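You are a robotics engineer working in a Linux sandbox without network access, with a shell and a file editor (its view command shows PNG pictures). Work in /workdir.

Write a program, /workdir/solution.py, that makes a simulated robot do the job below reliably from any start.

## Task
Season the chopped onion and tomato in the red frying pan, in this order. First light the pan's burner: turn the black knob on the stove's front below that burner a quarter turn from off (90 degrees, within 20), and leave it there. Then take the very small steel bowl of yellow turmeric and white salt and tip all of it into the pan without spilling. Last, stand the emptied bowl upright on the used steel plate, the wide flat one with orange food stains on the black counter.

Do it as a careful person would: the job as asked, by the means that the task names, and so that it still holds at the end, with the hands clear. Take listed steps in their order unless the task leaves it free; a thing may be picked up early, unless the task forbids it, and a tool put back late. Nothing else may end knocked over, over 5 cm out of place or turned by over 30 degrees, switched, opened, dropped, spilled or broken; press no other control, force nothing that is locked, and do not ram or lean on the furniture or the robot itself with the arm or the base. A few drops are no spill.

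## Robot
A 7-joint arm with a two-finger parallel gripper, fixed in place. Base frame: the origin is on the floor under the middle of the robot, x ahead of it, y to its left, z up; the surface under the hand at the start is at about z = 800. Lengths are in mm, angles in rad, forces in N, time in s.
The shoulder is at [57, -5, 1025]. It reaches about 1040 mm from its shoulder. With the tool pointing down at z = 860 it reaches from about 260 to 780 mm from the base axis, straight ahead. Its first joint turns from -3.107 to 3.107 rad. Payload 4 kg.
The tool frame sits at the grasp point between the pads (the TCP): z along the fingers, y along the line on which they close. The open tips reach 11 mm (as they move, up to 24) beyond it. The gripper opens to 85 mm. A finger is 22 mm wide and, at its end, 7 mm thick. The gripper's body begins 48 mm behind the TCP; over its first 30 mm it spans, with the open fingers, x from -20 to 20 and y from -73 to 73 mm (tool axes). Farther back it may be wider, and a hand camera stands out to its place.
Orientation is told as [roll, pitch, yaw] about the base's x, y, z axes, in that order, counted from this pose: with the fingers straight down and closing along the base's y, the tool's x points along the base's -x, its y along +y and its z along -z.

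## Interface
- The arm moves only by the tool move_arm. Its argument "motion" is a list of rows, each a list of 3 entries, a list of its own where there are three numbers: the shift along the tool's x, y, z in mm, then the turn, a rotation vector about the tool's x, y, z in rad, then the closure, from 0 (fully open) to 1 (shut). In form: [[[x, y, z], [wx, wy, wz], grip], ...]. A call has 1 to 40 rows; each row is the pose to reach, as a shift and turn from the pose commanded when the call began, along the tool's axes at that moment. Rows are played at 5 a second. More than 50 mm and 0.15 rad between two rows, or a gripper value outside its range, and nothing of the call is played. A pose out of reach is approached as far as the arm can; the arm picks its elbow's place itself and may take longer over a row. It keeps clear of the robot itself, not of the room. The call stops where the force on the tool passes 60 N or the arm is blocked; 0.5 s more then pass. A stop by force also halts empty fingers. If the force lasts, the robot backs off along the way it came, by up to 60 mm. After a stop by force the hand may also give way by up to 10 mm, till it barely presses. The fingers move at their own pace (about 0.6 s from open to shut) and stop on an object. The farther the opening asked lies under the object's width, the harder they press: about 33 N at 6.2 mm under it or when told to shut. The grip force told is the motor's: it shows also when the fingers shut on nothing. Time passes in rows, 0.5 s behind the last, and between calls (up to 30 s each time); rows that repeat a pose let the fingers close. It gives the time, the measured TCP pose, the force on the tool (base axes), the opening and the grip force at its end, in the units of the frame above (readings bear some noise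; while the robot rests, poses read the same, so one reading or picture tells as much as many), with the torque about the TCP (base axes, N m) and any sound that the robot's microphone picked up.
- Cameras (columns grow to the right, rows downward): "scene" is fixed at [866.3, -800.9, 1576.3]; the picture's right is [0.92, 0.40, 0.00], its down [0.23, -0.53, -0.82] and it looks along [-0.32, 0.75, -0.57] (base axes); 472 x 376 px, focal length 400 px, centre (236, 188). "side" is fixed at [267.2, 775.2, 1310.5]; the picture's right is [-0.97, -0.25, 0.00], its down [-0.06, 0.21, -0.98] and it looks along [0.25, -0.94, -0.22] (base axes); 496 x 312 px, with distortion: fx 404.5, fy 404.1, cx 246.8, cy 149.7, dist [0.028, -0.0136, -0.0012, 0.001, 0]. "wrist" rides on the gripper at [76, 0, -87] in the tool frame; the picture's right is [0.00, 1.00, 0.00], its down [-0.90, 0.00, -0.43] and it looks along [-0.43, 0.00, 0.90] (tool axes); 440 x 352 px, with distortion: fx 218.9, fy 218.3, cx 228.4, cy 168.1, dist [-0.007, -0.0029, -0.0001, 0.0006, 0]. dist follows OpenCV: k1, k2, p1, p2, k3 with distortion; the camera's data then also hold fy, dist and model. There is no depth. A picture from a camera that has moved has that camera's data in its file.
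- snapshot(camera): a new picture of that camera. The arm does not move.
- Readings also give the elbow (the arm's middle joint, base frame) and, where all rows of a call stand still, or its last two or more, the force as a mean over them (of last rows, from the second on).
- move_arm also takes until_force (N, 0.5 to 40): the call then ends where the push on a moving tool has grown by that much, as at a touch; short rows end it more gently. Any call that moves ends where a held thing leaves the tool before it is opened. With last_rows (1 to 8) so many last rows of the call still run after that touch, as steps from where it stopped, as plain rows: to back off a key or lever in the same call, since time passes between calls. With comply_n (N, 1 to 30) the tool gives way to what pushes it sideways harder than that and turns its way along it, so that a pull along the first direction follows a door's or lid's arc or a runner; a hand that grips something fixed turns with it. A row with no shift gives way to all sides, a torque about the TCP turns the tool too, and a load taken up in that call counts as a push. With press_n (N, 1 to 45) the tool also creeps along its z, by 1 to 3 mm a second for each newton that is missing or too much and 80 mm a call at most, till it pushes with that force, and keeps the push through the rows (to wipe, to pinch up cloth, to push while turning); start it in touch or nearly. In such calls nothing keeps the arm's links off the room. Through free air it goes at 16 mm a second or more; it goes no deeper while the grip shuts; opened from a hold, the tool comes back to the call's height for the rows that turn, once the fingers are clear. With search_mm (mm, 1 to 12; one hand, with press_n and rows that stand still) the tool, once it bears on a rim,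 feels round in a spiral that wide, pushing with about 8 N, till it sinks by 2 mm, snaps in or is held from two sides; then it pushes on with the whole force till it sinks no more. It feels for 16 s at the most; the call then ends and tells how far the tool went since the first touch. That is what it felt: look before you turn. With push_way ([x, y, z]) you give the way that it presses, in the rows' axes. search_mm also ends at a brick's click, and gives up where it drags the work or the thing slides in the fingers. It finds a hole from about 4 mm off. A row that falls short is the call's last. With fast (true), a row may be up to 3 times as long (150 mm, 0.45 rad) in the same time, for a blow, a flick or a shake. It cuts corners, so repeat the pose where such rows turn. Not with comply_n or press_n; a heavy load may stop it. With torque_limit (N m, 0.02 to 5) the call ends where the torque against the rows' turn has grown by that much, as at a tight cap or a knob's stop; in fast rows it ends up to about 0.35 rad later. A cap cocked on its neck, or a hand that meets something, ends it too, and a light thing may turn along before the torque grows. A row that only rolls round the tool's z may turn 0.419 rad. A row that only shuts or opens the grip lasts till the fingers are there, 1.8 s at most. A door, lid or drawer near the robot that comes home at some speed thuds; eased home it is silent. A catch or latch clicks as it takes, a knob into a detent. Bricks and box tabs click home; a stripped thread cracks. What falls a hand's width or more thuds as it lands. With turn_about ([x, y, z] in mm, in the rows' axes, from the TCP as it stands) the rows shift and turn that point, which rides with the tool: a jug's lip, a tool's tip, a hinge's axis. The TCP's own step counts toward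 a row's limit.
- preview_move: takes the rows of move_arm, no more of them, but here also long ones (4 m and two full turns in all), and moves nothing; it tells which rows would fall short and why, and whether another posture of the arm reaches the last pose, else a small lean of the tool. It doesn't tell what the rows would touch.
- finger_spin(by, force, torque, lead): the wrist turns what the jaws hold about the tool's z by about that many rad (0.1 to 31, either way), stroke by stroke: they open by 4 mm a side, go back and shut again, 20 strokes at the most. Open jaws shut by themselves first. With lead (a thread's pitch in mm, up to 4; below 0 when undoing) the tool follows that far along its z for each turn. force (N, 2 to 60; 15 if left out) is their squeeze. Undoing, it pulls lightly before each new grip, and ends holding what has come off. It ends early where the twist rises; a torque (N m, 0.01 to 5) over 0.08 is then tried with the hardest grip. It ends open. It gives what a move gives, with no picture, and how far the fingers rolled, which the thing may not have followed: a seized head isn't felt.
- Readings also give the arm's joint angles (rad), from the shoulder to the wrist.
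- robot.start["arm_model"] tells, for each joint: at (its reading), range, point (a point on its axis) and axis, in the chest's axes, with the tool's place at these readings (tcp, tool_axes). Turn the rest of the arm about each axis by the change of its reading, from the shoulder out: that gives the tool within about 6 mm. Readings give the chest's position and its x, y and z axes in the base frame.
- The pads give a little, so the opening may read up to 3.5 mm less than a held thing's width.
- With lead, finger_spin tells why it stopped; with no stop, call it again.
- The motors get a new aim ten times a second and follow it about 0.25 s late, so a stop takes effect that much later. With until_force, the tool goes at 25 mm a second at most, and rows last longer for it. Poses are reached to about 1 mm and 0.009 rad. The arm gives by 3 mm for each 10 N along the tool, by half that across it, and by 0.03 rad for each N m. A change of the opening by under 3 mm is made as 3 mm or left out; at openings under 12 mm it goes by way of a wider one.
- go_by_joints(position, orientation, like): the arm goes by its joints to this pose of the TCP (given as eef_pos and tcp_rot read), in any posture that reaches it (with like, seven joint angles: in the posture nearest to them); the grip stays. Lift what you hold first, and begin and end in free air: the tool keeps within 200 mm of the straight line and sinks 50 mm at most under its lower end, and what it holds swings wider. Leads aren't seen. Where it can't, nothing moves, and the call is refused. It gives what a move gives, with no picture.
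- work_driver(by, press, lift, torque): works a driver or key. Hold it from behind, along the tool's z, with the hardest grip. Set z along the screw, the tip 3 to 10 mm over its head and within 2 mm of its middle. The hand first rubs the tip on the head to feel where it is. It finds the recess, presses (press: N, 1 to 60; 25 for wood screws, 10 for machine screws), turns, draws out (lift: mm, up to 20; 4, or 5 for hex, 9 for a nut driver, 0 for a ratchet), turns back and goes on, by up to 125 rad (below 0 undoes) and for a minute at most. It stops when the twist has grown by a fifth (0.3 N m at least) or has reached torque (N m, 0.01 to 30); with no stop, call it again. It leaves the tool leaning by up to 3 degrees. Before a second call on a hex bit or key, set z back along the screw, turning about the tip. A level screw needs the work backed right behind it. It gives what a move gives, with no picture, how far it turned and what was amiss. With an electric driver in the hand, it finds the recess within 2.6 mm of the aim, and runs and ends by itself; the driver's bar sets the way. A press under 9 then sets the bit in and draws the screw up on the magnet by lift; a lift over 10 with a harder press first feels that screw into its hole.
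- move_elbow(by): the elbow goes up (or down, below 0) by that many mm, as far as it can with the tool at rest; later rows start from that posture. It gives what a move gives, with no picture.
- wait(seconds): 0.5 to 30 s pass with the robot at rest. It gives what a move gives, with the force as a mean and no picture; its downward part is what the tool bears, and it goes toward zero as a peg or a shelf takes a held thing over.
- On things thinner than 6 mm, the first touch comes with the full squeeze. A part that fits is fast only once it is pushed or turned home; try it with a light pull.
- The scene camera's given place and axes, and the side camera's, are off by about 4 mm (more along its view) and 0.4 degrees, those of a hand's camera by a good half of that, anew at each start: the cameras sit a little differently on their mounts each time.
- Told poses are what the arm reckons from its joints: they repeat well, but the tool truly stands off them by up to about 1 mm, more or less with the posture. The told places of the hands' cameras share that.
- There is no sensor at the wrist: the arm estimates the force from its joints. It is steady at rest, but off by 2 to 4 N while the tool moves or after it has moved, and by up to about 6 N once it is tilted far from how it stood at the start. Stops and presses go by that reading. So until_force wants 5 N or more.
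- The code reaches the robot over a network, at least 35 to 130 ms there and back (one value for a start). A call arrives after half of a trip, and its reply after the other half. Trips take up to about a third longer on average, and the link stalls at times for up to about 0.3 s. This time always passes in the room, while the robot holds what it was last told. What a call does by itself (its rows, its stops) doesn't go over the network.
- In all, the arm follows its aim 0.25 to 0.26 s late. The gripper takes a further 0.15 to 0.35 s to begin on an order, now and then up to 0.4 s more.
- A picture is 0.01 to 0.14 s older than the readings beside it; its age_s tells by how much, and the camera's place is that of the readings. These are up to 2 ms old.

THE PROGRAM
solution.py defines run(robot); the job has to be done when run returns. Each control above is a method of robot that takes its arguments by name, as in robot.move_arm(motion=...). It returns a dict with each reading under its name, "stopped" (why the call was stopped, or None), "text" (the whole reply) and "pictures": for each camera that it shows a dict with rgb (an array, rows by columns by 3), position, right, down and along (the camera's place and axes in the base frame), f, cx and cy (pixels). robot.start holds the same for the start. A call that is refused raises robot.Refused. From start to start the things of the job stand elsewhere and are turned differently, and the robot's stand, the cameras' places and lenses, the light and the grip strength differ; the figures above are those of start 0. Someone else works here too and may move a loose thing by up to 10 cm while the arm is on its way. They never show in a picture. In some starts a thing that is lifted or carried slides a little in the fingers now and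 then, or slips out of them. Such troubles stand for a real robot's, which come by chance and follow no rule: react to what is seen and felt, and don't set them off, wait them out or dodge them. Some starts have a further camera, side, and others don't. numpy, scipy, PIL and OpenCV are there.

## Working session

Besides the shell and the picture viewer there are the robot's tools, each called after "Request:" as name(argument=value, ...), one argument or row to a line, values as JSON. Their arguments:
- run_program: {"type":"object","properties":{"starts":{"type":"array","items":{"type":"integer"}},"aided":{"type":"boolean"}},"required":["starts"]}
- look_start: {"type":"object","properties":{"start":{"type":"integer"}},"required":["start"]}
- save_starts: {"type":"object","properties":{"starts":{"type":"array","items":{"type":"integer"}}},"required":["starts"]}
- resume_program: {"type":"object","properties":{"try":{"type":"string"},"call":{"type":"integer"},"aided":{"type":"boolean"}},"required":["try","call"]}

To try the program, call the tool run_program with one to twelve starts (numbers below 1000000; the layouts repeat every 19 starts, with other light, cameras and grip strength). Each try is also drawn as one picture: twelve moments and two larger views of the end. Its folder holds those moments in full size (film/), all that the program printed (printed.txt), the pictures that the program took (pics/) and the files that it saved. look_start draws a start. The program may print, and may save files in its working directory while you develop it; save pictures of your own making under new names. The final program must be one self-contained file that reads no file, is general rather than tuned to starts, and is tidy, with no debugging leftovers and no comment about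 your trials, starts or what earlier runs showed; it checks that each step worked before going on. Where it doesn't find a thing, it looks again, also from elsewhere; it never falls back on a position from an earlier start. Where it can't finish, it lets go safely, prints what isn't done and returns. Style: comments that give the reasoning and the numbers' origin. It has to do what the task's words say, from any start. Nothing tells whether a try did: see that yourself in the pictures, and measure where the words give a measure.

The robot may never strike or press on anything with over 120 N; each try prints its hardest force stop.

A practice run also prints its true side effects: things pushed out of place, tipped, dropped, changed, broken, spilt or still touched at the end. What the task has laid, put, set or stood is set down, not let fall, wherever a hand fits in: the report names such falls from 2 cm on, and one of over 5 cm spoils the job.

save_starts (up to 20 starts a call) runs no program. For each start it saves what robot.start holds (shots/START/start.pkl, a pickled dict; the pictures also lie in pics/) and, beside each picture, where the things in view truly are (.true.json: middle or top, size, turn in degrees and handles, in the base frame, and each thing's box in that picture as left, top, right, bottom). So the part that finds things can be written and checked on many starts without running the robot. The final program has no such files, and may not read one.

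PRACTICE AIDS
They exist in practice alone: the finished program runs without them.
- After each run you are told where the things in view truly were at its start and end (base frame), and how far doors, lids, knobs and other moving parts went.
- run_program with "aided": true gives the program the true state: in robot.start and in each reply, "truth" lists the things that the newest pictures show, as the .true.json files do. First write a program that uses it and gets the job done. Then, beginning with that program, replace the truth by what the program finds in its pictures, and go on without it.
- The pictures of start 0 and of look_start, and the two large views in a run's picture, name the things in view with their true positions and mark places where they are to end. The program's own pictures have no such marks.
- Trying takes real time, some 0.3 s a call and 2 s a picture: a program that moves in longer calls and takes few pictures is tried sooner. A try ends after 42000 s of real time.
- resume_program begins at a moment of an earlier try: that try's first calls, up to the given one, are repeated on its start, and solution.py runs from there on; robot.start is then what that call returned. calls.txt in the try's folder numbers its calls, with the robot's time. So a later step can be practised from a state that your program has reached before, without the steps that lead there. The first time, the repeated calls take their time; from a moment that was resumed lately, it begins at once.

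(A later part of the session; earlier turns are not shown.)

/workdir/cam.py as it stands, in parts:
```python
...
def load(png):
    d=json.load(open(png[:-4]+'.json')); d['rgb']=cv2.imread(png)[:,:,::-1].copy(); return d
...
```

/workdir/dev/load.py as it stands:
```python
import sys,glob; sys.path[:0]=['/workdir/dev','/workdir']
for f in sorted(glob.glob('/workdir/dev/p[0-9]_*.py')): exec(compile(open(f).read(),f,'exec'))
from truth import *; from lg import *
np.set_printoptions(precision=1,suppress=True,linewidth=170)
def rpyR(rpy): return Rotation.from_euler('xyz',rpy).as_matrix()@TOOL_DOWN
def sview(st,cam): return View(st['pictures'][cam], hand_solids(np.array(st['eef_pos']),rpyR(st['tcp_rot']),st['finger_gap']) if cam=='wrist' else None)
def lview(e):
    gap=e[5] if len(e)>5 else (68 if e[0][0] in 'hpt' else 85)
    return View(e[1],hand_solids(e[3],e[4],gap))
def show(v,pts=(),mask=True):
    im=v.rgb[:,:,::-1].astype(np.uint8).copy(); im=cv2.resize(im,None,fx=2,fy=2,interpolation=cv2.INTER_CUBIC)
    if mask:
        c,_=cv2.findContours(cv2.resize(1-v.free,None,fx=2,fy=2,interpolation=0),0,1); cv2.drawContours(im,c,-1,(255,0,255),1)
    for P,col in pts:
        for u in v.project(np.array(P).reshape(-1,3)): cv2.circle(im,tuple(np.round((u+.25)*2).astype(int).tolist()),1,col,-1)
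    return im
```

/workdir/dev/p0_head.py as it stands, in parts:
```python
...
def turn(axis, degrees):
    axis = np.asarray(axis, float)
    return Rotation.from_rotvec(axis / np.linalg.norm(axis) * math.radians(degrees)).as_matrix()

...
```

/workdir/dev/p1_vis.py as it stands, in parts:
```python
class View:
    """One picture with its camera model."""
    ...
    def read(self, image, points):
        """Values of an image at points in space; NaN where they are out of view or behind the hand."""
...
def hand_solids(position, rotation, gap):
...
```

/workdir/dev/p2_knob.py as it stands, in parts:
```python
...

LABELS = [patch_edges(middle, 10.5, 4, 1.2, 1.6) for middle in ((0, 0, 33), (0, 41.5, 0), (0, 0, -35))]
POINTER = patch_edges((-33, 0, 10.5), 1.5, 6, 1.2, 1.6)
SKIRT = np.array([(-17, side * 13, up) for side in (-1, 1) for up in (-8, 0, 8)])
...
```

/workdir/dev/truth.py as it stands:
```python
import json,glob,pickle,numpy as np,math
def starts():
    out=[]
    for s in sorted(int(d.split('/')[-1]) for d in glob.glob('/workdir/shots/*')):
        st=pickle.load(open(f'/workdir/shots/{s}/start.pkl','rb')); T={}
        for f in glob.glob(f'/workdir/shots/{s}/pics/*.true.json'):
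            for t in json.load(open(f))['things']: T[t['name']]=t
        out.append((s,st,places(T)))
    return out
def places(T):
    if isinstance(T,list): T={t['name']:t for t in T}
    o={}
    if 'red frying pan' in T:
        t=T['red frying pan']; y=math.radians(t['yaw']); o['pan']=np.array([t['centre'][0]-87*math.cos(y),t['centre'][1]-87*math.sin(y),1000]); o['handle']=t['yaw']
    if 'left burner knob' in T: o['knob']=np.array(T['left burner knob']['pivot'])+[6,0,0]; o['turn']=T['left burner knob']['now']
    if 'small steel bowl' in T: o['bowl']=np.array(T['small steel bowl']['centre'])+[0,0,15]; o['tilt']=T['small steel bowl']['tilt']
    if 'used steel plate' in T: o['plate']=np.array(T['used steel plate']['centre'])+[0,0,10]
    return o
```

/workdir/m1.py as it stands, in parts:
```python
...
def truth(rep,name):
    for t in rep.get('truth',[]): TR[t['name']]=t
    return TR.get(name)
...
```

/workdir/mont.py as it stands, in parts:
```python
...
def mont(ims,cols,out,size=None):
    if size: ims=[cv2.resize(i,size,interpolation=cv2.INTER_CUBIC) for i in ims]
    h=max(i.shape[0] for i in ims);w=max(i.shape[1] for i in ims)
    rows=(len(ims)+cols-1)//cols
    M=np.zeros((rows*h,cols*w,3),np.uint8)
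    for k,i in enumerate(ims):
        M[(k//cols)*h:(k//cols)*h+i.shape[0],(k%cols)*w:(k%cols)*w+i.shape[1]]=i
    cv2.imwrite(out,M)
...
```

```bash
cd /workdir; python3 - <<'E'
s=open('dev/p2_knob.py').read()
s=s.replace("((0, 0, 33), (0, 41.5, 0), (0, 0, -35))","((0, 0, 32.8), (0, 40.4, 0), (0, 0, -34.5))").replace("(-33, 0, 10.5)","(-34, 0, 11.3)")
open('dev/p2_knob.py','w').write(s)
E
cat > dev/p5_arm.py <<'E'
class Trouble(Exception):
    """A step cannot be finished."""


def aim(pitch, heading, camera_on_top=False):
    return turn(UP, heading) @ turn((0, 1, 0), -pitch) @ TOOL_DOWN @ turn(UP, 180 * camera_on_top)


def eased(count):
    return (1 - np.cos(np.pi * np.arange(1, count + 1) / count)) / 2


class Arm:
    def __init__(self, robot):
        self.robot = robot
        self.grip = 0.0
        self.camera_shift = np.zeros(3)
        self.note(robot.start)

    def note(self, reply):
        self.reply = reply
        self.position = np.array(reply["eef_pos"], float)
        self.rotation = Rotation.from_euler("xyz", reply["tcp_rot"]).as_matrix() @ TOOL_DOWN
        self.gap = reply["finger_gap"]

    def between(self, position, rotation, shares):
        twist = Rotation.from_matrix(self.rotation.T @ rotation).as_rotvec()
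        return [(self.position + share * (position - self.position),
                 self.rotation @ Rotation.from_rotvec(share * twist).as_matrix()) for share in shares]

    def play(self, poses, base=None, **options):
        position, rotation = base or (self.position, self.rotation)
        rows = [[(rotation.T @ (p - position)).tolist(),
                 Rotation.from_matrix(rotation.T @ r).as_rotvec().tolist(), self.grip] for p, r in poses]
        self.note(self.robot.move_arm(motion=rows, **options))
        return self.reply["stopped"]

    def follow(self, poses, **options):
        for first in range(0, len(poses), 40):
            if self.play(poses[first:first + 40], **options):
                raise Trouble(f"the arm was stopped: {self.reply['stopped']}")
        if np.linalg.norm(self.position - poses[-1][0]) > 8:
            raise Trouble("the arm fell short of its aim")

    def move(self, position, rotation=None, step=40, **options):
        rotation = self.rotation if rotation is None else rotation
        angle = Rotation.from_matrix(self.rotation.T @ rotation).magnitude()
        rows = math.pi / 2 * max(np.linalg.norm(position - self.position) / step, angle / min(step / 200, 0.13))
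        self.follow(self.between(position, rotation, eased(math.ceil(rows) or 1)), **options)

    def set_grip(self, closure):
        self.grip = closure
        self.play([(self.position, self.rotation)])

    def travel(self, position, rotation, posture, hops=1):
        begin = np.array(self.reply["joint angles"])
        shares = np.arange(1, hops + 1) / hops
        for share, (p, r) in zip(shares, self.between(position, rotation, shares)):
            self.note(self.robot.go_by_joints(
                position=p.tolist(), orientation=Rotation.from_matrix(r @ TOOL_DOWN).as_euler("xyz").tolist(),
                like=(begin + share * (posture - begin)).tolist()))
            if self.reply["stopped"]:
                raise Trouble(f"the arm was stopped: {self.reply['stopped']}")

    def view(self, pictures, camera):
        if camera != "wrist":
            return View(pictures[camera])
        picture = dict(pictures[camera], position=pictures[camera]["position"] - self.rotation @ self.camera_shift)
        return View(picture, hand_solids(self.position, self.rotation, self.gap))

    def look(self, camera="wrist"):
        self.note(self.robot.snapshot(camera=camera))
        return self.view(self.reply["pictures"], camera)
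E
cat > dev/harness.py <<'E'

# ---- development harness
import pickle as _pk, sys as _sys, time as _time
class _Spy:
    def __init__(s,r): s._r=r; s.start=r.start; s.Refused=r.Refused; s.log=[]; s.truth={t['name']:t for t in r.start.get('truth',[])}; s.calls=[]; s.n=0
    def __getattr__(s,n):
        f=getattr(s._r,n)
        def g(**k):
            fr=_sys._getframe(1); names=[]
            while fr and fr.f_code.co_name not in ('run','_run'): names.append(f'{fr.f_code.co_name}'); fr=fr.f_back
            tag='/'.join(x for x in names[::-1] if x not in ('look','play','follow','<listcomp>','<lambda>'))
            rep=f(**k); s.n+=1
            for t in rep.get('truth',[]): s.truth[t['name']]=t
            if 'eef_pos' in rep:
                heard=[l for l in rep['text'].split('\n') if 'heard' in l]
                s.calls.append(f"{s.n} {rep['time_s']:.1f} {n} {tag} p={np.round(rep['eef_pos']).astype(int).tolist()} q={np.round(rep['joint angles'],2).tolist()} ez={rep['elbow'][2]:.0f} F={rep['force']} gap={rep['finger_gap']} {rep['stopped'] or ''} {heard or ''}")
            if n=='snapshot':
                s.log.append((tag,rep['pictures'][k['camera']],list(s.truth.values()),np.array(rep['eef_pos']),Rotation.from_euler('xyz',rep['tcp_rot']).as_matrix()@TOOL_DOWN,rep['finger_gap'],k['camera'],s.n))
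            return rep
        return g
_run=run
def run(robot):
    global SPY
    SPY=spy=_Spy(robot)
    try: _run(spy)
    finally:
        _pk.dump(spy.log,open('log.pkl','wb')); open('trace.txt','w').write('\n'.join(spy.calls)+'\n')
E
cat > dev/x1.py <<'E'
def run(robot):
    arm=Arm(robot); K=np.array(robot.truth['left burner knob']['pivot'])+[6,0,0]
    HIGH=np.array([-.6,0,-.3,1.9,-.3,.8,-2.5]); LOW=np.array([-.75,.55,-.9,2.4,-.6,-.6,-2.35])
    arm.travel(K+[-170,-50,270],aim(35,5),HIGH); arm.look()
    arm.travel(K+[-120,-45,100],aim(50,5),LOW,2); arm.look()
    arm.travel(K+[-85,0,40],aim(50,0),LOW); arm.look()
    Rk=aim(55,0); G=K+[-19,0,2]-Rk@np.array([-11,0,23.])
    arm.grip=.65; arm.move(G+[-22,0,8],aim(52,0)); arm.move(G,Rk,step=8); arm.set_grip(1)
    at=lambda t:(K+turn([-1,0,0],t)@(G-K),turn([-1,0,0],t)@Rk)
    arm.play([at(t) for t in np.linspace(0,90,19)[1:]],base=at(0)); p,R=at(90)
    arm.set_grip(.75); arm.move(p+[-26,0,0],R,step=12); arm.move(p+[-35,-5,30],turn([-1,0,0],60)@aim(50,0),step=25)
    arm.grip=0; arm.move(K+[-85,0,40],aim(50,0)); arm.look()
    arm.travel(K+[-120,-45,100],aim(50,5),LOW)
    arm.travel(K+[-170,-50,270],aim(35,5),HIGH,2)
    arm.travel(K+[-110,-110,290],aim(35,15,True),np.array([0,.1,0,1.7,0,1,0])); arm.look()
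E
cat > dev/build.sh <<'E'
#!/bin/bash
cd /workdir; cat dev/p[0-8]_*.py $1 dev/harness.py > solution.py; python3 -c "import ast;ast.parse(open('solution.py').read())"
E
chmod +x dev/build.sh; dev/build.sh dev/x1.py
```

```text
(no output)
```

Request:
run_program(
  starts=[8,12,13,9],
  aided=true,
)

```text
start 8: the program crashed; ended at 15 s after 2 calls; force stops 0; side effects: none; picture: runs/021_start8/film.png
truly, at the start (base frame, mm): left burner knob middle [607.0, -50.0, 868.0], turned to 0.0 degrees (shut 0.0, open 180.0); small steel bowl middle [671.0, -166.0, 933.0], turned -90.0 degrees; red frying pan middle [699.0, -4.0, 978.0], turned 155.0 degrees; used steel plate middle [322.0, -462.0, 811.0], turned 87.0 degrees; wooden spatula middle [350.0, 21.0, 804.0], turned -90.0 degrees
truly, at the end (base frame, mm): left burner knob middle [607.0, -50.0, 868.0], turned to 0.0 degrees (shut 0.0, open 180.0); small steel bowl middle [671.0, -166.0, 933.0], turned -90.0 degrees; red frying pan middle [699.0, -4.0, 978.0], turned 155.0 degrees; used steel plate middle [322.0, -462.0, 811.0], turned 87.0 degrees; wooden spatula middle [350.0, 21.0, 804.0], turned -90.0 degrees; serving spoon middle [520.0, -300.0, 811.0], turned 86.0 degrees; pan support middle [776.0, -46.0, 932.0], turned -90.0 degrees; right burner knob middle [607.0, -394.0, 868.0], turned to 0.0 degrees (shut 0.0, open 180.0)
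truly, parts that move: left burner knob turns from 0 (shut) to 180 (open) degrees: 0 at the start, 0 to 0 on the way, 0 at the end; right burner knob turns from 0 (shut) to 180 (open) degrees: 0 at the start, 0 to 0 on the way, 0 at the end
Traceback (most recent call last):
  File "solution.py", line 322, in run
    try: _run(spy)
         ~~~~^^^^^
  File "solution.py", line 286, in run
    arm.travel(K+[-170,-50,270],aim(35,5),HIGH); arm.look()
                                                 ~~~~~~~~^^
  File "solution.py", line 281, in look
    self.note(self.robot.snapshot(camera=camera))
              ~~~~~~~~~~~~~~~~~~~^^^^^^^^^^^^^^^
  File "solution.py", line 315, in g
    s.log.append((tag,rep['pictures'][k['camera']],list(s.truth.values()),np.array(rep['eef_pos']),Rotation.from_euler('xyz',rep['tcp_rot']).as_matrix()@TOOL_DOWN,rep['finger_gap'],k['camera'],s.n))
                                                                                   ~~~^^^^^^^^^^^
KeyError: 'eef_pos'

start 12: the program crashed; ended at 15 s after 2 calls; force stops 0; side effects: none; picture: runs/021_start12/film.png
truly, at the start (base frame, mm): left burner knob middle [607.0, -50.0, 868.0], turned to 0.0 degrees (shut 0.0, open 180.0); small steel bowl middle [671.0, -166.0, 933.0], turned -90.0 degrees; red frying pan middle [699.0, -4.0, 978.0], turned 155.0 degrees; used steel plate middle [294.0, -380.0, 811.0], turned -87.0 degrees
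truly, at the end (base frame, mm): left burner knob middle [607.0, -50.0, 868.0], turned to 0.0 degrees (shut 0.0, open 180.0); small steel bowl middle [671.0, -166.0, 933.0], turned -90.0 degrees; red frying pan middle [699.0, -4.0, 978.0], turned 155.0 degrees; used steel plate middle [294.0, -380.0, 811.0], turned -87.0 degrees; wooden spatula middle [350.0, 21.0, 804.0], turned -90.0 degrees; serving spoon middle [520.0, -300.0, 811.0], turned 86.0 degrees; pan support middle [776.0, -46.0, 932.0], turned -90.0 degrees; right burner knob middle [607.0, -394.0, 868.0], turned to 0.0 degrees (shut 0.0, open 180.0)
truly, parts that move: left burner knob turns from 0 (shut) to 180 (open) degrees: 0 at the start, 0 to 0 on the way, 0 at the end; right burner knob turns from 0 (shut) to 180 (open) degrees: 0 at the start, 0 to 0 on the way, 0 at the end
Traceback (most recent call last):
  File "solution.py", line 322, in run
    try: _run(spy)
         ~~~~^^^^^
  File "solution.py", line 286, in run
    arm.travel(K+[-170,-50,270],aim(35,5),HIGH); arm.look()
                                                 ~~~~~~~~^^
  File "solution.py", line 281, in look
    self.note(self.robot.snapshot(camera=camera))
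              ~~~~~~~~~~~~~~~~~~~^^^^^^^^^^^^^^^
  File "solution.py", line 315, in g
    s.log.append((tag,rep['pictures'][k['camera']],list(s.truth.values()),np.array(rep['eef_pos']),Rotation.from_euler('xyz',rep['tcp_rot']).as_matrix()@TOOL_DOWN,rep['finger_gap'],k['camera'],s.n))
                                                                                   ~~~^^^^^^^^^^^
KeyError: 'eef_pos'

start 13: the program crashed; ended at 0 s after 1 calls; force stops 0; side effects: none; picture: runs/021_start13/film.png
truly, at the start (base frame, mm): left burner knob middle [607.0, 50.0, 868.0], turned to 0.0 degrees (shut 0.0, open 180.0); small steel bowl middle [671.0, -66.0, 933.0], turned -90.0 degrees; red frying pan middle [699.0, 96.0, 978.0], turned 155.0 degrees; used steel plate middle [332.0, -191.0, 811.0], turned 93.0 degrees
truly, at the end (base frame, mm): left burner knob middle [607.0, 50.0, 868.0], turned to 0.0 degrees (shut 0.0, open 180.0); small steel bowl middle [671.0, -66.0, 933.0], turned -90.0 degrees; red frying pan middle [699.0, 96.0, 978.0], turned 155.0 degrees; used steel plate middle [332.0, -191.0, 811.0], turned 93.0 degrees
truly, parts that move: left burner knob turns from 0 (shut) to 180 (open) degrees: 0 at the start, 0 to 0 on the way, 0 at the end
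Traceback (most recent call last):
  File "solution.py", line 322, in run
    try: _run(spy)
         ~~~~^^^^^
  File "solution.py", line 286, in run
    arm.travel(K+[-170,-50,270],aim(35,5),HIGH); arm.look()
    ~~~~~~~~~~^^^^^^^^^^^^^^^^^^^^^^^^^^^^^^^^^
  File "solution.py", line 268, in travel
    self.note(self.robot.go_by_joints(
              ~~~~~~~~~~~~~~~~~~~~~~~^
  File "solution.py", line 309, in g
    rep=f(**k); s.n+=1
Refused: it found no way there; nothing moved

start 9: the program crashed; ended at 4 s after 2 calls; force stops 0; side effects: none; picture: runs/021_start9/film.png
truly, at the start (base frame, mm): left burner knob middle [657.0, 50.0, 868.0], turned to 0.0 degrees (shut 0.0, open 180.0); small steel bowl middle [721.0, -66.0, 933.0], turned -90.0 degrees; red frying pan middle [749.0, 96.0, 978.0], turned 155.0 degrees; used steel plate middle [387.0, -304.0, 811.0], turned 94.0 degrees
truly, at the end (base frame, mm): left burner knob middle [657.0, 50.0, 868.0], turned to 0.0 degrees (shut 0.0, open 180.0); small steel bowl middle [721.0, -66.0, 933.0], turned -90.0 degrees; red frying pan middle [749.0, 96.0, 978.0], turned 155.0 degrees; used steel plate middle [387.0, -304.0, 811.0], turned 94.0 degrees; wooden spatula middle [400.0, 121.0, 804.0], turned -90.0 degrees; serving spoon middle [570.0, -200.0, 811.0], turned 86.0 degrees; pan support middle [826.0, 54.0, 932.0], turned -90.0 degrees; right burner knob middle [657.0, -294.0, 868.0], turned to 0.0 degrees (shut 0.0, open 180.0)
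truly, parts that move: left burner knob turns from 0 (shut) to 180 (open) degrees: 0 at the start, 0 to 0 on the way, 0 at the end; right burner knob turns from 0 (shut) to 180 (open) degrees: 0 at the start, 0 to 0 on the way, 0 at the end
Traceback (most recent call last):
  File "solution.py", line 322, in run
    try: _run(spy)
         ~~~~^^^^^
  File "solution.py", line 286, in run
    arm.travel(K+[-170,-50,270],aim(35,5),HIGH); arm.look()
                                                 ~~~~~~~~^^
  File "solution.py", line 281, in look
    self.note(self.robot.snapshot(camera=camera))
              ~~~~~~~~~~~~~~~~~~~^^^^^^^^^^^^^^^
  File "solution.py", line 315, in g
    s.log.append((tag,rep['pictures'][k['camera']],list(s.truth.values()),np.array(rep['eef_pos']),Rotation.from_euler('xyz',rep['tcp_rot']).as_matrix()@TOOL_DOWN,rep['finger_gap'],k['camera'],s.n))
                                                                                   ~~~^^^^^^^^^^^
KeyError: 'eef_pos'
```

```bash
cd /workdir; cat runs/021_start{8,12,9}/trace.txt; python3 - <<'E'
import sys; sys.path.insert(0,'dev'); from truth import *
for s,st,P in starts(): print(s,np.round(st['joint angles'],2).tolist(),np.round(st['eef_pos']).tolist(),st['chest position'] if s<3 else '')
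print(st['arm_model']['range'])
E
cat runs/017_start13/calls.txt | head -8
```

```text
1 14.6 go_by_joints travel p=[453, -100, 1138] q=[-0.68, -0.15, -0.15, 1.88, -0.45, 0.95, -2.34] ez=1441 F=[-0.1, 0.9, 1.9] gap=85.3  
1 14.9 go_by_joints travel p=[453, -100, 1138] q=[-0.68, -0.15, -0.15, 1.88, -0.45, 0.94, -2.34] ez=1440 F=[-0.2, -1.2, -0.7] gap=85.1  
1 4.0 go_by_joints travel p=[504, 0, 1138] q=[-0.56, -0.1, -0.44, 1.83, -0.21, 0.82, -2.84] ez=1443 F=[-0.3, -0.6, -1.0] gap=85.1  
0 [-0.54, 0.08, 0.35, 1.14, -0.03, 1.92, -2.26] [284.0, -247.0, 1241.0] [0.1, -0.0, 1024.7]
1 [0.08, 0.05, 0.52, 1.18, -0.03, 1.92, -2.71] [356.0, -122.0, 1241.0] [0.1, 0.2, 1024.8]
2 [0.45, 0.05, 0.83, 1.19, -0.04, 1.92, -2.78] [364.0, -96.0, 1242.0] [-0.1, -0.2, 1024.8]
3 [0.41, 0.3, -0.25, 0.88, 0.08, 1.97, 2.53] [407.0, 215.0, 1242.0] 
4 [-0.66, 0.1, 0.39, 1.13, -0.04, 1.92, -2.11] [248.0, -282.0, 1242.0] 
5 [-0.02, 0.05, 0.46, 1.18, -0.03, 1.92, -2.68] [352.0, -132.0, 1241.0] 
6 [2.0, -0.37, 1.34, 1.21, 0.39, 1.99, 2.62] [376.0, 20.0, 1242.0] 
7 [1.91, -0.43, 1.27, 1.21, 0.45, 2.02, 2.68] [376.0, -26.0, 1241.0] 
8 [2.16, -0.37, 1.33, 1.2, 0.4, 2.0, 2.47] [370.0, 64.0, 1242.0] 
9 [0.5, 0.04, 0.84, 1.2, -0.04, 1.92, -2.82] [367.0, -83.0, 1241.0] 
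10 [0.29, 0.04, 0.66, 1.19, -0.03, 1.92, -2.78] [363.0, -99.0, 1242.0] 
11 [0.36, 0.04, 0.62, 1.19, -0.03, 1.92, -2.89] [371.0, -64.0, 1241.0] 
12 [0.28, 0.3, -0.34, 0.88, 0.11, 1.97, 2.58] [420.0, 187.0, 1242.0] 
13 [-0.49, 0.07, 0.23, 1.15, -0.02, 1.92, -2.42] [312.0, -209.0, 1242.0] 
14 [-0.17, 0.06, 0.51, 1.17, -0.03, 1.92, -2.48] [326.0, -188.0, 1242.0] 
15 [1.92, -0.42, 1.28, 1.21, 0.45, 2.02, 2.68] [376.0, -22.0, 1242.0] 
16 [0.31, 0.04, 0.67, 1.19, -0.03, 1.92, -2.79] [364.0, -95.0, 1242.0] 
17 [0.27, 0.28, -0.22, 0.9, 0.07, 1.97, 2.68] [430.0, 161.0, 1241.0] 
18 [0.53, 0.3, -0.16, 0.87, 0.05, 1.97, 2.48] [393.0, 239.0, 1241.0] 
19 [0.45, 0.05, 0.84, 1.19, -0.04, 1.92, -2.77] [363.0, -98.0, 1241.0] 
20 [0.45, 0.04, 0.8, 1.19, -0.04, 1.92, -2.81] [366.0, -87.0, 1242.0] 
21 [0.62, 0.26, -0.07, 0.92, 0.02, 1.96, 2.46] [374.0, 247.0, 1241.0] 
22 [1.97, -0.35, 1.36, 1.21, 0.37, 1.98, 2.67] [377.0, 14.0, 1241.0] 
23 [0.74, 0.08, 0.0, 1.14, 0.0, 1.92, 2.41] [304.0, 222.0, 1241.0] 
24 [0.65, 0.04, 0.9, 1.2, -0.04, 1.92, -2.9] [372.0, -55.0, 1242.0] 
25 [0.26, 0.1, -0.26, 1.02, 0.03, 2.02, 2.64] [346.0, 146.0, 1271.0] 
26 [-0.65, 0.08, 0.1, 1.14, -0.01, 1.92, -2.39] [304.0, -222.0, 1241.0] 
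27 [2.08, -0.39, 1.31, 1.21, 0.42, 2.0, 2.54] [375.0, 37.0, 1242.0] 
28 [-0.55, 0.09, 0.39, 1.14, -0.04, 1.92, -2.22] [274.0, -257.0, 1241.0] 
29 [-0.62, 0.08, 0.13, 1.15, -0.01, 1.92, -2.39] [306.0, -220.0, 1242.0] 
30 [2.12, -0.23, 1.51, 1.2, 0.25, 1.94, 2.62] [368.0, 79.0, 1241.0] 
31 [0.67, 0.04, 0.91, 1.2, -0.04, 1.92, -2.91] [372.0, -52.0, 1241.0] 
32 [2.18, -0.24, 1.5, 1.2, 0.26, 1.94, 2.56] [364.0, 96.0, 1242.0] 
33 [1.9, -0.41, 1.28, 1.2, 0.44, 2.02, 2.7] [376.0, -25.0, 1242.0] 
34 [1.99, -0.39, 1.31, 1.21, 0.41, 2.0, 2.62] [377.0, 11.0, 1241.0] 
35 [-0.39, 0.07, 0.34, 1.16, -0.02, 1.92, -2.43] [315.0, -206.0, 1241.0] 
36 [0.63, 0.29, -0.03, 0.87, 0.01, 1.97, 2.49] [387.0, 248.0, 1242.0] 
37 [0.22, 0.06, -0.16, 1.17, 0.01, 1.92, 2.76] [358.0, 118.0, 1241.0] 
[[-3.05433, 3.05433], [-2.19911, 2.19911], [-3.05433, 3.05433], [0.03491, 2.53073], [-3.05433, 3.05433], [-2.04204, 2.04204], [-3.05433, 3.05433]]
1 7.9 s go_by_joints
2 8.0 s snapshot
3 9.9 s move_arm
4 10.0 s snapshot
5 18.9 s go_by_joints
6 20.8 s move_arm
7 20.9 s snapshot
8 22.0 s move_arm
```

```bash
cd /workdir; python3 - <<'E'
s=open('dev/p5_arm.py').read()
s=s.replace('''class Arm:
    def __init__(self, robot):
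        self.robot = robot
''','''class Chain:
    """The arm's kinematics, from the model that the robot gives."""

    def __init__(self, start):
        model, chest = start["arm_model"], np.array(start["chest axes"])
        self.zero, self.limits = np.array(model["at"]), np.array(model["range"]).T
        self.points = np.array(model["point"]) @ chest + start["chest position"]
        self.axes = np.array(model["axis"]) @ chest
        self.tcp = np.array(model["tcp"]) @ chest + start["chest position"]
        self.tool = (np.array(model["tool_axes"]) @ chest).T

    def pose(self, joints):
        turns = Rotation.from_rotvec(self.axes * (joints - self.zero)[:, None]).as_matrix()
        position, rotation = self.tcp, self.tool
        for point, joint in zip(self.points[::-1], turns[::-1]):
            position, rotation = point + joint @ (position - point), joint @ rotation
        return position, rotation

    def solve(self, position, rotation, near):
        def misfit(joints):
            p, r = self.pose(joints)
            return np.r_[(p - position) / 100, 2 * Rotation.from_matrix(r @ rotation.T).as_rotvec(),
                         0.02 * (joints - near)]
        low, high = self.limits[0] + 0.05, self.limits[1] - 0.05
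        return least_squares(misfit, np.clip(near, low + 1e-3, high - 1e-3), bounds=(low, high)).x


class Arm:
    def __init__(self, robot):
        self.robot = robot
        self.chain = Chain(robot.start)
''')
a=s.index('    def travel'); b=s.index('    def view')
s=s[:a]+'''    def travel(self, position, rotation, posture, hop=1.6):
        begin, start = np.array(self.reply["joint angles"]), self.position
        end = self.chain.solve(position, rotation, posture)
        hops = math.ceil(np.abs(end - begin).max() / hop)
        for share in np.arange(1, hops + 1) / hops:
            joints = begin + share * (end - begin)
            p = start + share * (position - start)
            r = rotation if share == 1 else self.chain.pose(joints)[1]
            self.note(self.robot.go_by_joints(
                position=p.tolist(), orientation=Rotation.from_matrix(r @ TOOL_DOWN).as_euler("xyz").tolist(),
                like=self.chain.solve(p, r, joints).tolist()))
            if self.reply["stopped"]:
                raise Trouble(f"the arm was stopped: {self.reply['stopped']}")

'''+s[b:]
s=s.replace('''        self.note(self.robot.snapshot(camera=camera))
        return self.view(self.reply["pictures"], camera)''','''        return self.view(self.robot.snapshot(camera=camera)["pictures"], camera)''')
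open('dev/p5_arm.py','w').write(s)
s=open('dev/harness.py').read()
s=s.replace("s.calls=[]; s.n=0","s.calls=[]; s.n=0; s.last=r.start")
s=s.replace("                heard=","                s.last=rep; heard=")
s=s.replace("np.array(rep['eef_pos']),Rotation.from_euler('xyz',rep['tcp_rot']).as_matrix()@TOOL_DOWN,rep['finger_gap']","np.array(s.last['eef_pos']),Rotation.from_euler('xyz',s.last['tcp_rot']).as_matrix()@TOOL_DOWN,s.last['finger_gap']")
open('dev/harness.py','w').write(s)
E
cat > dev/x1.py <<'E'
def run(robot):
    arm=Arm(robot); K=np.array(robot.truth['left burner knob']['pivot'])+[6,0,0]
    TOP=np.array([0,.1,0,1.7,0,1,0]); HIGH=np.array([-.6,0,-.3,1.9,-.3,.8,-2.5]); LOW=np.array([-.75,.55,-.9,2.4,-.6,-.6,-2.35])
    arm.travel(K+[-90,-50,330],aim(32,0,True),TOP); arm.look()
    arm.travel(K+[-150,-60,280],aim(35,15),HIGH); arm.look()
    arm.travel(K+[-120,-45,100],aim(50,5),LOW,.6); arm.look()
    arm.travel(K+[-85,0,40],aim(50,0),LOW); arm.look()
    Rk=aim(55,0); G=K+[-19,0,2]-Rk@np.array([-11,0,23.])
    arm.grip=.65; arm.move(G+[-22,0,8],aim(52,0)); arm.move(G,Rk,step=8); arm.set_grip(1)
    at=lambda t:(K+turn([-1,0,0],t)@(G-K),turn([-1,0,0],t)@Rk)
    arm.play([at(t) for t in np.linspace(0,90,19)[1:]],base=at(0)); p,R=at(90)
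    arm.set_grip(.75); arm.move(p+[-26,0,0],R,step=12); arm.move(p+[-35,-5,30],turn([-1,0,0],60)@aim(50,0),step=25)
    arm.grip=0; arm.move(K+[-85,0,40],aim(50,0)); arm.look()
    arm.travel(K+[-120,-45,100],aim(50,5),LOW)
    arm.travel(K+[-150,-60,280],aim(35,15),HIGH,.6)
    arm.travel(K+[-90,-110,290],aim(35,15,True),TOP); arm.look()
E
dev/build.sh dev/x1.py
cat > dev/t7.py <<'E'
from load import *
# dry run of the first travel from every start posture
class R:
    def __init__(s,st): s.start=st; s.log=[]
    def go_by_joints(s,position,orientation,like):
        p,r=s.ch.pose(np.array(like)); s.log.append((np.linalg.norm(p-position),np.array(like)))
        return dict(eef_pos=position,tcp_rot=orientation,finger_gap=85,stopped=None,**{'joint angles':like})
TOP=np.array([0,.1,0,1.7,0,1,0]); HIGH=np.array([-.6,0,-.3,1.9,-.3,.8,-2.5]); LOW=np.array([-.75,.55,-.9,2.4,-.6,-.6,-2.35])
np.set_printoptions(precision=2)
for s,st,P in starts():
    r=R(st); a=Arm(r); r.ch=a.chain; K=P['knob']
    a.travel(K+[-90,-50,330],aim(32,0,True),TOP); a.travel(K+[-150,-60,280],aim(35,15),HIGH); a.travel(K+[-120,-45,100],aim(50,5),LOW,.6); a.travel(K+[-85,0,40],aim(50,0),LOW)
    if s in (6,8,13): print(s); [print('  ',round(e,1),q) for e,q in r.log]
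    elif max(e for e,q in r.log)>1: print(s,[round(e,1) for e,q in r.log])
E
python3 dev/t7.py
```

```text
6
   0.0 [ 0.93 -0.15  0.89  1.46  0.06  1.39  1.59]
   0.0 [-0.08 -0.    0.08  1.53 -0.1   1.07  0.19]
   0.0 [-0.35 -0.05 -0.05  1.66 -0.28  1.04 -1.05]
   0.0 [-0.62 -0.11 -0.18  1.81 -0.48  1.   -2.27]
   0.0 [-0.87 -0.08 -0.49  1.98 -0.5   0.75 -2.29]
   0.0 [-1.14 -0.01 -0.82  2.18 -0.73  0.42 -2.08]
   0.0 [-1.3   0.42 -1.26  2.45 -0.42 -0.35 -2.34]
   0.0 [-0.68  0.6  -0.91  2.47 -0.58 -0.78 -2.42]
8
   0.0 [ 0.96 -0.14  0.96  1.44  0.01  1.42  1.65]
   0.0 [-0.17  0.02  0.15  1.5  -0.19  1.09  0.36]
   0.0 [-0.43 -0.01  0.01  1.62 -0.35  1.08 -0.89]
   0.0 [-0.71 -0.05 -0.12  1.76 -0.52  1.06 -2.12]
   0.0 [-0.98 -0.01 -0.49  1.9  -0.47  0.83 -2.22]
   0.0 [-1.35  0.08 -0.93  2.1  -0.59  0.49 -2.1 ]
   0.0 [-1.48  0.51 -1.28  2.4  -0.35 -0.24 -2.23]
   0.0 [-0.89  0.62 -0.94  2.46 -0.43 -0.68 -2.38]
13
   0.0 [-0.2  -0.03  0.06  1.37  0.02  1.53 -1.3 ]
   0.0 [-0.   -0.01  0.    1.54 -0.    1.06  0.01]
   0.0 [-0.28 -0.07 -0.14  1.67 -0.21  1.01 -1.23]
   0.0 [-0.56 -0.15 -0.27  1.84 -0.43  0.95 -2.43]
   0.0 [-0.73 -0.13 -0.47  2.05 -0.54  0.67 -2.35]
   0.0 [-0.87 -0.05 -0.69  2.26 -0.89  0.31 -2.05]
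   0.0 [-1.04  0.33 -1.16  2.48 -0.51 -0.42 -2.44]
   0.0 [-0.46  0.6  -0.9   2.46 -0.74 -0.87 -2.44]
```

```bash
cd /workdir; sed -i 's/K+\[-120,-45,100\],aim(50,5)/K+[-110,-40,90],aim(42,5)/g; s/K+\[-85,0,40\],aim(50,0)/K+[-85,0,35],aim(46,0)/g' dev/x1.py dev/t7.py; python3 dev/t7.py | tail -27 | awk 'NR%9>4||NR%9==0'; dev/build.sh dev/x1.py
```

```text
   0.0 [-0.62 -0.11 -0.18  1.81 -0.48  1.   -2.27]
   0.0 [-0.86 -0.03 -0.52  2.08 -0.58  0.59 -2.22]
   0.0 [-1.03  0.28 -0.94  2.32 -0.55 -0.08 -2.3 ]
   0.0 [-0.66  0.55 -0.88  2.42 -0.67 -0.64 -2.35]
8
   0.0 [-1.    0.03 -0.55  2.   -0.53  0.66 -2.17]
   0.0 [-1.24  0.35 -1.02  2.28 -0.47 -0.01 -2.22]
   0.0 [-0.86  0.57 -0.9   2.4  -0.52 -0.54 -2.33]
13
   0.0 [-0.2  -0.03  0.06  1.37  0.02  1.53 -1.3 ]
   0.0 [-0.7   0.22 -0.76  2.34 -0.73 -0.13 -2.29]
   0.0 [-0.47  0.56 -0.88  2.41 -0.84 -0.73 -2.35]
```

Request:
run_program(
  starts=[8,12,13,9],
  aided=true,
)

```text
start 8: the program ran to its end; ended at 60 s after 26 calls; force stops 0; side effects: none; picture: runs/022_start8/film.png
truly, at the start (base frame, mm): left burner knob middle [607.0, -50.0, 868.0], turned to 0.0 degrees (shut 0.0, open 180.0); small steel bowl middle [671.0, -166.0, 933.0], turned -90.0 degrees; red frying pan middle [699.0, -4.0, 978.0], turned 155.0 degrees; used steel plate middle [322.0, -462.0, 811.0], turned 87.0 degrees; wooden spatula middle [350.0, 21.0, 804.0], turned -90.0 degrees
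truly, at the end (base frame, mm): left burner knob middle [607.0, -50.0, 868.0], turned to 89.6 degrees (shut 0.0, open 180.0); small steel bowl middle [671.0, -166.0, 933.0], turned -90.0 degrees; red frying pan middle [699.0, -4.0, 978.0], turned 155.0 degrees; used steel plate middle [322.0, -462.0, 811.0], turned 87.0 degrees; pan support middle [776.0, -46.0, 932.0], turned -90.0 degrees; steel pot lid middle [774.0, -407.0, 1074.0], turned -90.0 degrees; serving spoon middle [520.0, -300.0, 811.0], turned 86.0 degrees; right burner knob middle [607.0, -394.0, 868.0], turned to 0.0 degrees (shut 0.0, open 180.0); black cooking pot middle [774.0, -407.0, 1002.0], turned -20.0 degrees; brass burner cap middle [776.0, -390.0, 933.0], turned -90.0 degrees; pan support middle [776.0, -390.0, 932.0], turned -90.0 degrees; wooden spatula middle [350.0, 21.0, 804.0], turned -90.0 degrees
truly, parts that move: left burner knob turns from 0 (shut) to 180 (open) degrees: 0 at the start, 0 to 89.6 on the way, 89.6 at the end; right burner knob turns from 0 (shut) to 180 (open) degrees: 0 at the start, 0 to 0 on the way, 0 at the end

start 12: the program ran to its end; ended at 58 s after 26 calls; force stops 0; side effects: none; picture: runs/022_start12/film.png
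truly, at the start (base frame, mm): left burner knob middle [607.0, -50.0, 868.0], turned to 0.0 degrees (shut 0.0, open 180.0); small steel bowl middle [671.0, -166.0, 933.0], turned -90.0 degrees; red frying pan middle [699.0, -4.0, 978.0], turned 155.0 degrees; used steel plate middle [294.0, -380.0, 811.0], turned -87.0 degrees
truly, at the end (base frame, mm): left burner knob middle [607.0, -50.0, 868.0], turned to 89.9 degrees (shut 0.0, open 180.0); small steel bowl middle [671.0, -166.0, 933.0], turned -90.0 degrees; red frying pan middle [699.0, -4.0, 978.0], turned 155.0 degrees; used steel plate middle [294.0, -380.0, 811.0], turned -87.0 degrees; pan support middle [776.0, -46.0, 932.0], turned -90.0 degrees; steel pot lid middle [774.0, -407.0, 1074.0], turned -90.0 degrees; serving spoon middle [520.0, -300.0, 811.0], turned 86.0 degrees; right burner knob middle [607.0, -394.0, 868.0], turned to 0.0 degrees (shut 0.0, open 180.0); black cooking pot middle [774.0, -407.0, 1002.0], turned -20.0 degrees; pan support middle [776.0, -390.0, 932.0], turned -90.0 degrees; wooden spatula middle [350.0, 21.0, 804.0], turned -90.0 degrees
truly, parts that move: left burner knob turns from 0 (shut) to 180 (open) degrees: 0 at the start, 0 to 89.9 on the way, 89.9 at the end; right burner knob turns from 0 (shut) to 180 (open) degrees: 0 at the start, 0 to 0 on the way, 0 at the end

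start 13: the program ran to its end; ended at 60 s after 26 calls; force stops 0; side effects: none; picture: runs/022_start13/film.png
truly, at the start (base frame, mm): left burner knob middle [607.0, 50.0, 868.0], turned to 0.0 degrees (shut 0.0, open 180.0); small steel bowl middle [671.0, -66.0, 933.0], turned -90.0 degrees; red frying pan middle [699.0, 96.0, 978.0], turned 155.0 degrees; used steel plate middle [332.0, -191.0, 811.0], turned 93.0 degrees
truly, at the end (base frame, mm): left burner knob middle [607.0, 50.0, 868.0], turned to 89.8 degrees (shut 0.0, open 180.0); small steel bowl middle [671.0, -66.0, 933.0], turned -90.0 degrees; red frying pan middle [699.0, 96.0, 978.0], turned 155.0 degrees; used steel plate middle [332.0, -191.0, 811.0], turned 93.0 degrees; pan support middle [776.0, 54.0, 932.0], turned -90.0 degrees; steel pot lid middle [774.0, -307.0, 1074.0], turned -90.0 degrees; serving spoon middle [520.0, -200.0, 811.0], turned 86.0 degrees; right burner knob middle [607.0, -294.0, 868.0], turned to 0.0 degrees (shut 0.0, open 180.0); black cooking pot middle [774.0, -307.0, 1002.0], turned -20.0 degrees; brass burner cap middle [776.0, -290.0, 933.0], turned -90.0 degrees; pan support middle [776.0, -290.0, 932.0], turned -90.0 degrees; wooden spatula middle [350.0, 121.0, 804.0], turned -90.0 degrees
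truly, parts that move: left burner knob turns from 0 (shut) to 180 (open) degrees: 0 at the start, 0 to 89.8 on the way, 89.8 at the end; right burner knob turns from 0 (shut) to 180 (open) degrees: 0 at the start, 0 to 0 on the way, 0 at the end

start 9: the program ran to its end; ended at 60 s after 27 calls; force stops 0; side effects: none; picture: runs/022_start9/film.png
truly, at the start (base frame, mm): left burner knob middle [657.0, 50.0, 868.0], turned to 0.0 degrees (shut 0.0, open 180.0); small steel bowl middle [721.0, -66.0, 933.0], turned -90.0 degrees; red frying pan middle [749.0, 96.0, 978.0], turned 155.0 degrees; used steel plate middle [387.0, -304.0, 811.0], turned 94.0 degrees
truly, at the end (base frame, mm): left burner knob middle [657.0, 50.0, 868.0], turned to 89.8 degrees (shut 0.0, open 180.0); small steel bowl middle [721.0, -66.0, 933.0], turned -90.0 degrees; red frying pan middle [749.0, 96.0, 978.0], turned 155.0 degrees; used steel plate middle [387.0, -304.0, 811.0], turned 94.0 degrees; pan support middle [826.0, 54.0, 932.0], turned -90.0 degrees; steel pot lid middle [824.0, -307.0, 1074.0], turned -90.0 degrees; serving spoon middle [570.0, -200.0, 811.0], turned 86.0 degrees; right burner knob middle [657.0, -294.0, 868.0], turned to 0.0 degrees (shut 0.0, open 180.0); black cooking pot middle [824.0, -307.0, 1002.0], turned -20.0 degrees; pan support middle [826.0, -290.0, 932.0], turned -90.0 degrees; wooden spatula middle [400.0, 121.0, 804.0], turned -90.0 degrees
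truly, parts that move: left burner knob turns from 0 (shut) to 180 (open) degrees: 0 at the start, 0 to 89.8 on the way, 89.8 at the end; right burner knob turns from 0 (shut) to 180 (open) degrees: 0 at the start, 0 to 0 on the way, 0 at the end
```

```bash
cd /workdir; cat runs/022_start8/trace.txt; grep -E "^(1[2-9]|20) " runs/022_start13/trace.txt
python3 - <<'E'
import sys; sys.path.insert(0,'dev')
from load import *
ims=[]
for d in sorted(glob.glob('runs/022*'))[1:]:
    ims+=[bgr(e) for e in pickle.load(open(d+'/log.pkl','rb'))]
mont([i for k,i in enumerate(ims) if k%6!=3],5,'v/a.png',(400,320))
E
```

```text
1 3.8 go_by_joints travel p=[452, -18, 1220] q=[1.01, -0.15, 1.0, 1.44, 0.03, 1.42, 1.64] ez=1442 F=[-2.1, 0.9, 2.2] gap=85.3  
2 8.3 go_by_joints travel p=[533, -100, 1198] q=[0.26, 0.01, 0.6, 1.51, -0.2, 1.09, 0.38] ez=1445 F=[0.4, 0.5, 2.0] gap=85.3  
4 12.9 go_by_joints travel p=[503, -105, 1173] q=[-0.18, -0.02, 0.27, 1.63, -0.35, 1.08, -0.9] ez=1446 F=[2.1, 0.3, 0.5] gap=85.3  
5 17.4 go_by_joints travel p=[473, -110, 1148] q=[-0.68, -0.05, -0.1, 1.76, -0.52, 1.06, -2.12] ez=1445 F=[0.8, -0.7, 2.5] gap=85.3  
7 19.5 go_by_joints travel p=[493, -100, 1053] q=[-0.62, 0.02, -0.16, 2.01, -0.55, 0.67, -2.16] ez=1446 F=[-1.8, -1.4, 4.2] gap=85.3  
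8 22.5 go_by_joints travel p=[513, -89, 958] q=[-1.24, 0.35, -1.01, 2.28, -0.54, -0.01, -2.15] ez=1422 F=[-0.6, 0.0, 1.5] gap=85.3  
10 25.0 go_by_joints travel p=[538, -50, 903] q=[-0.87, 0.57, -0.91, 2.4, -0.55, -0.54, -2.3] ez=1381 F=[0.6, -2.1, 3.2] gap=85.3  
12 26.7 move_arm move p=[556, -50, 883] q=[-0.83, 0.78, -0.9, 2.46, -0.37, -0.86, -2.37] ez=1328 F=[0.0, -1.3, 2.6] gap=29.6  
13 28.3 move_arm move p=[578, -51, 874] q=[-0.81, 0.86, -0.88, 2.42, -0.31, -0.93, -2.36] ez=1302 F=[-3.4, -1.2, 2.6] gap=29.6  
14 30.0 move_arm set_grip p=[577, -50, 874] q=[-0.81, 0.86, -0.88, 2.42, -0.31, -0.93, -2.36] ez=1303 F=[-4.7, -2.0, 4.7] gap=10.9  
15 34.2 move_arm  p=[578, -44, 867] q=[0.44, 1.23, -0.04, 2.24, -1.09, -1.75, -1.84] ez=1166 F=[-3.0, -1.6, 1.3] gap=10.9  ['heard: click']
16 35.3 move_arm set_grip p=[578, -44, 868] q=[0.44, 1.23, -0.03, 2.24, -1.09, -1.75, -1.84] ez=1167 F=[-3.3, -1.4, 0.5] gap=20.8  
17 36.7 move_arm move p=[554, -44, 868] q=[0.51, 1.25, 0.0, 2.3, -1.14, -1.74, -1.95] ez=1158 F=[2.3, -2.2, 1.3] gap=20.8  
18 38.8 move_arm move p=[544, -49, 898] q=[0.33, 0.84, -0.17, 2.42, -1.07, -1.41, -2.03] ez=1305 F=[0.5, -2.0, 1.4] gap=20.8  
19 42.0 move_arm move p=[538, -50, 903] q=[-0.68, 0.47, -0.62, 2.41, -0.24, -0.47, -2.66] ez=1402 F=[2.4, -0.3, 0.4] gap=85.3  
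21 44.4 go_by_joints travel p=[513, -90, 958] q=[-1.24, 0.35, -1.01, 2.28, -0.43, -0.02, -2.27] ez=1422 F=[0.0, -1.7, 0.0] gap=85.3  
22 47.2 go_by_joints travel p=[493, -100, 1053] q=[-1.02, 0.03, -0.58, 2.0, -0.51, 0.65, -2.21] ez=1445 F=[1.1, -0.1, -0.1] gap=85.3  
23 49.1 go_by_joints travel p=[473, -110, 1148] q=[-0.78, -0.06, -0.19, 1.77, -0.53, 1.06, -2.12] ez=1445 F=[0.3, -2.8, 1.5] gap=85.3  
24 54.5 go_by_joints travel p=[503, -135, 1153] q=[-0.75, 0.04, -0.15, 1.66, -0.53, 1.07, -0.54] ez=1445 F=[0.9, -0.1, 3.3] gap=85.3  
25 59.9 go_by_joints travel p=[533, -160, 1158] q=[-0.48, 0.12, 0.14, 1.55, -0.54, 1.11, 1.04] ez=1442 F=[1.7, -0.7, 1.6] gap=85.3  
12 26.6 move_arm move p=[558, 50, 883] q=[-0.39, 0.73, -0.82, 2.45, -0.62, -1.01, -2.5] ez=1341 F=[-3.6, 0.3, -0.4] gap=29.7  
13 28.2 move_arm move p=[578, 51, 874] q=[-0.39, 0.82, -0.81, 2.42, -0.55, -1.1, -2.51] ez=1314 F=[-1.2, 1.0, -0.1] gap=29.7  
14 29.4 move_arm set_grip p=[578, 50, 874] q=[-0.39, 0.82, -0.8, 2.42, -0.55, -1.1, -2.5] ez=1315 F=[-1.5, -1.5, 0.9] gap=10.8  
15 33.7 move_arm  p=[578, 56, 868] q=[0.61, 1.21, -0.15, 2.06, -1.29, -1.74, -1.65] ez=1176 F=[0.1, -4.6, 0.2] gap=10.8  ['heard: click']
16 34.9 move_arm set_grip p=[578, 57, 867] q=[0.61, 1.21, -0.14, 2.07, -1.28, -1.74, -1.66] ez=1176 F=[-1.1, -1.2, -0.4] gap=20.7  
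17 36.3 move_arm move p=[553, 55, 868] q=[0.69, 1.21, -0.1, 2.12, -1.36, -1.7, -1.73] ez=1175 F=[-1.5, 0.5, -1.7] gap=20.7  
18 38.3 move_arm move p=[544, 51, 898] q=[0.53, 0.85, -0.28, 2.24, -1.36, -1.43, -1.87] ez=1304 F=[-0.6, 1.7, 0.6] gap=20.7  
19 41.6 move_arm move p=[538, 50, 903] q=[-0.27, 0.46, -0.6, 2.4, -0.71, -0.61, -2.53] ez=1403 F=[0.4, 0.1, -1.0] gap=85.2  
```

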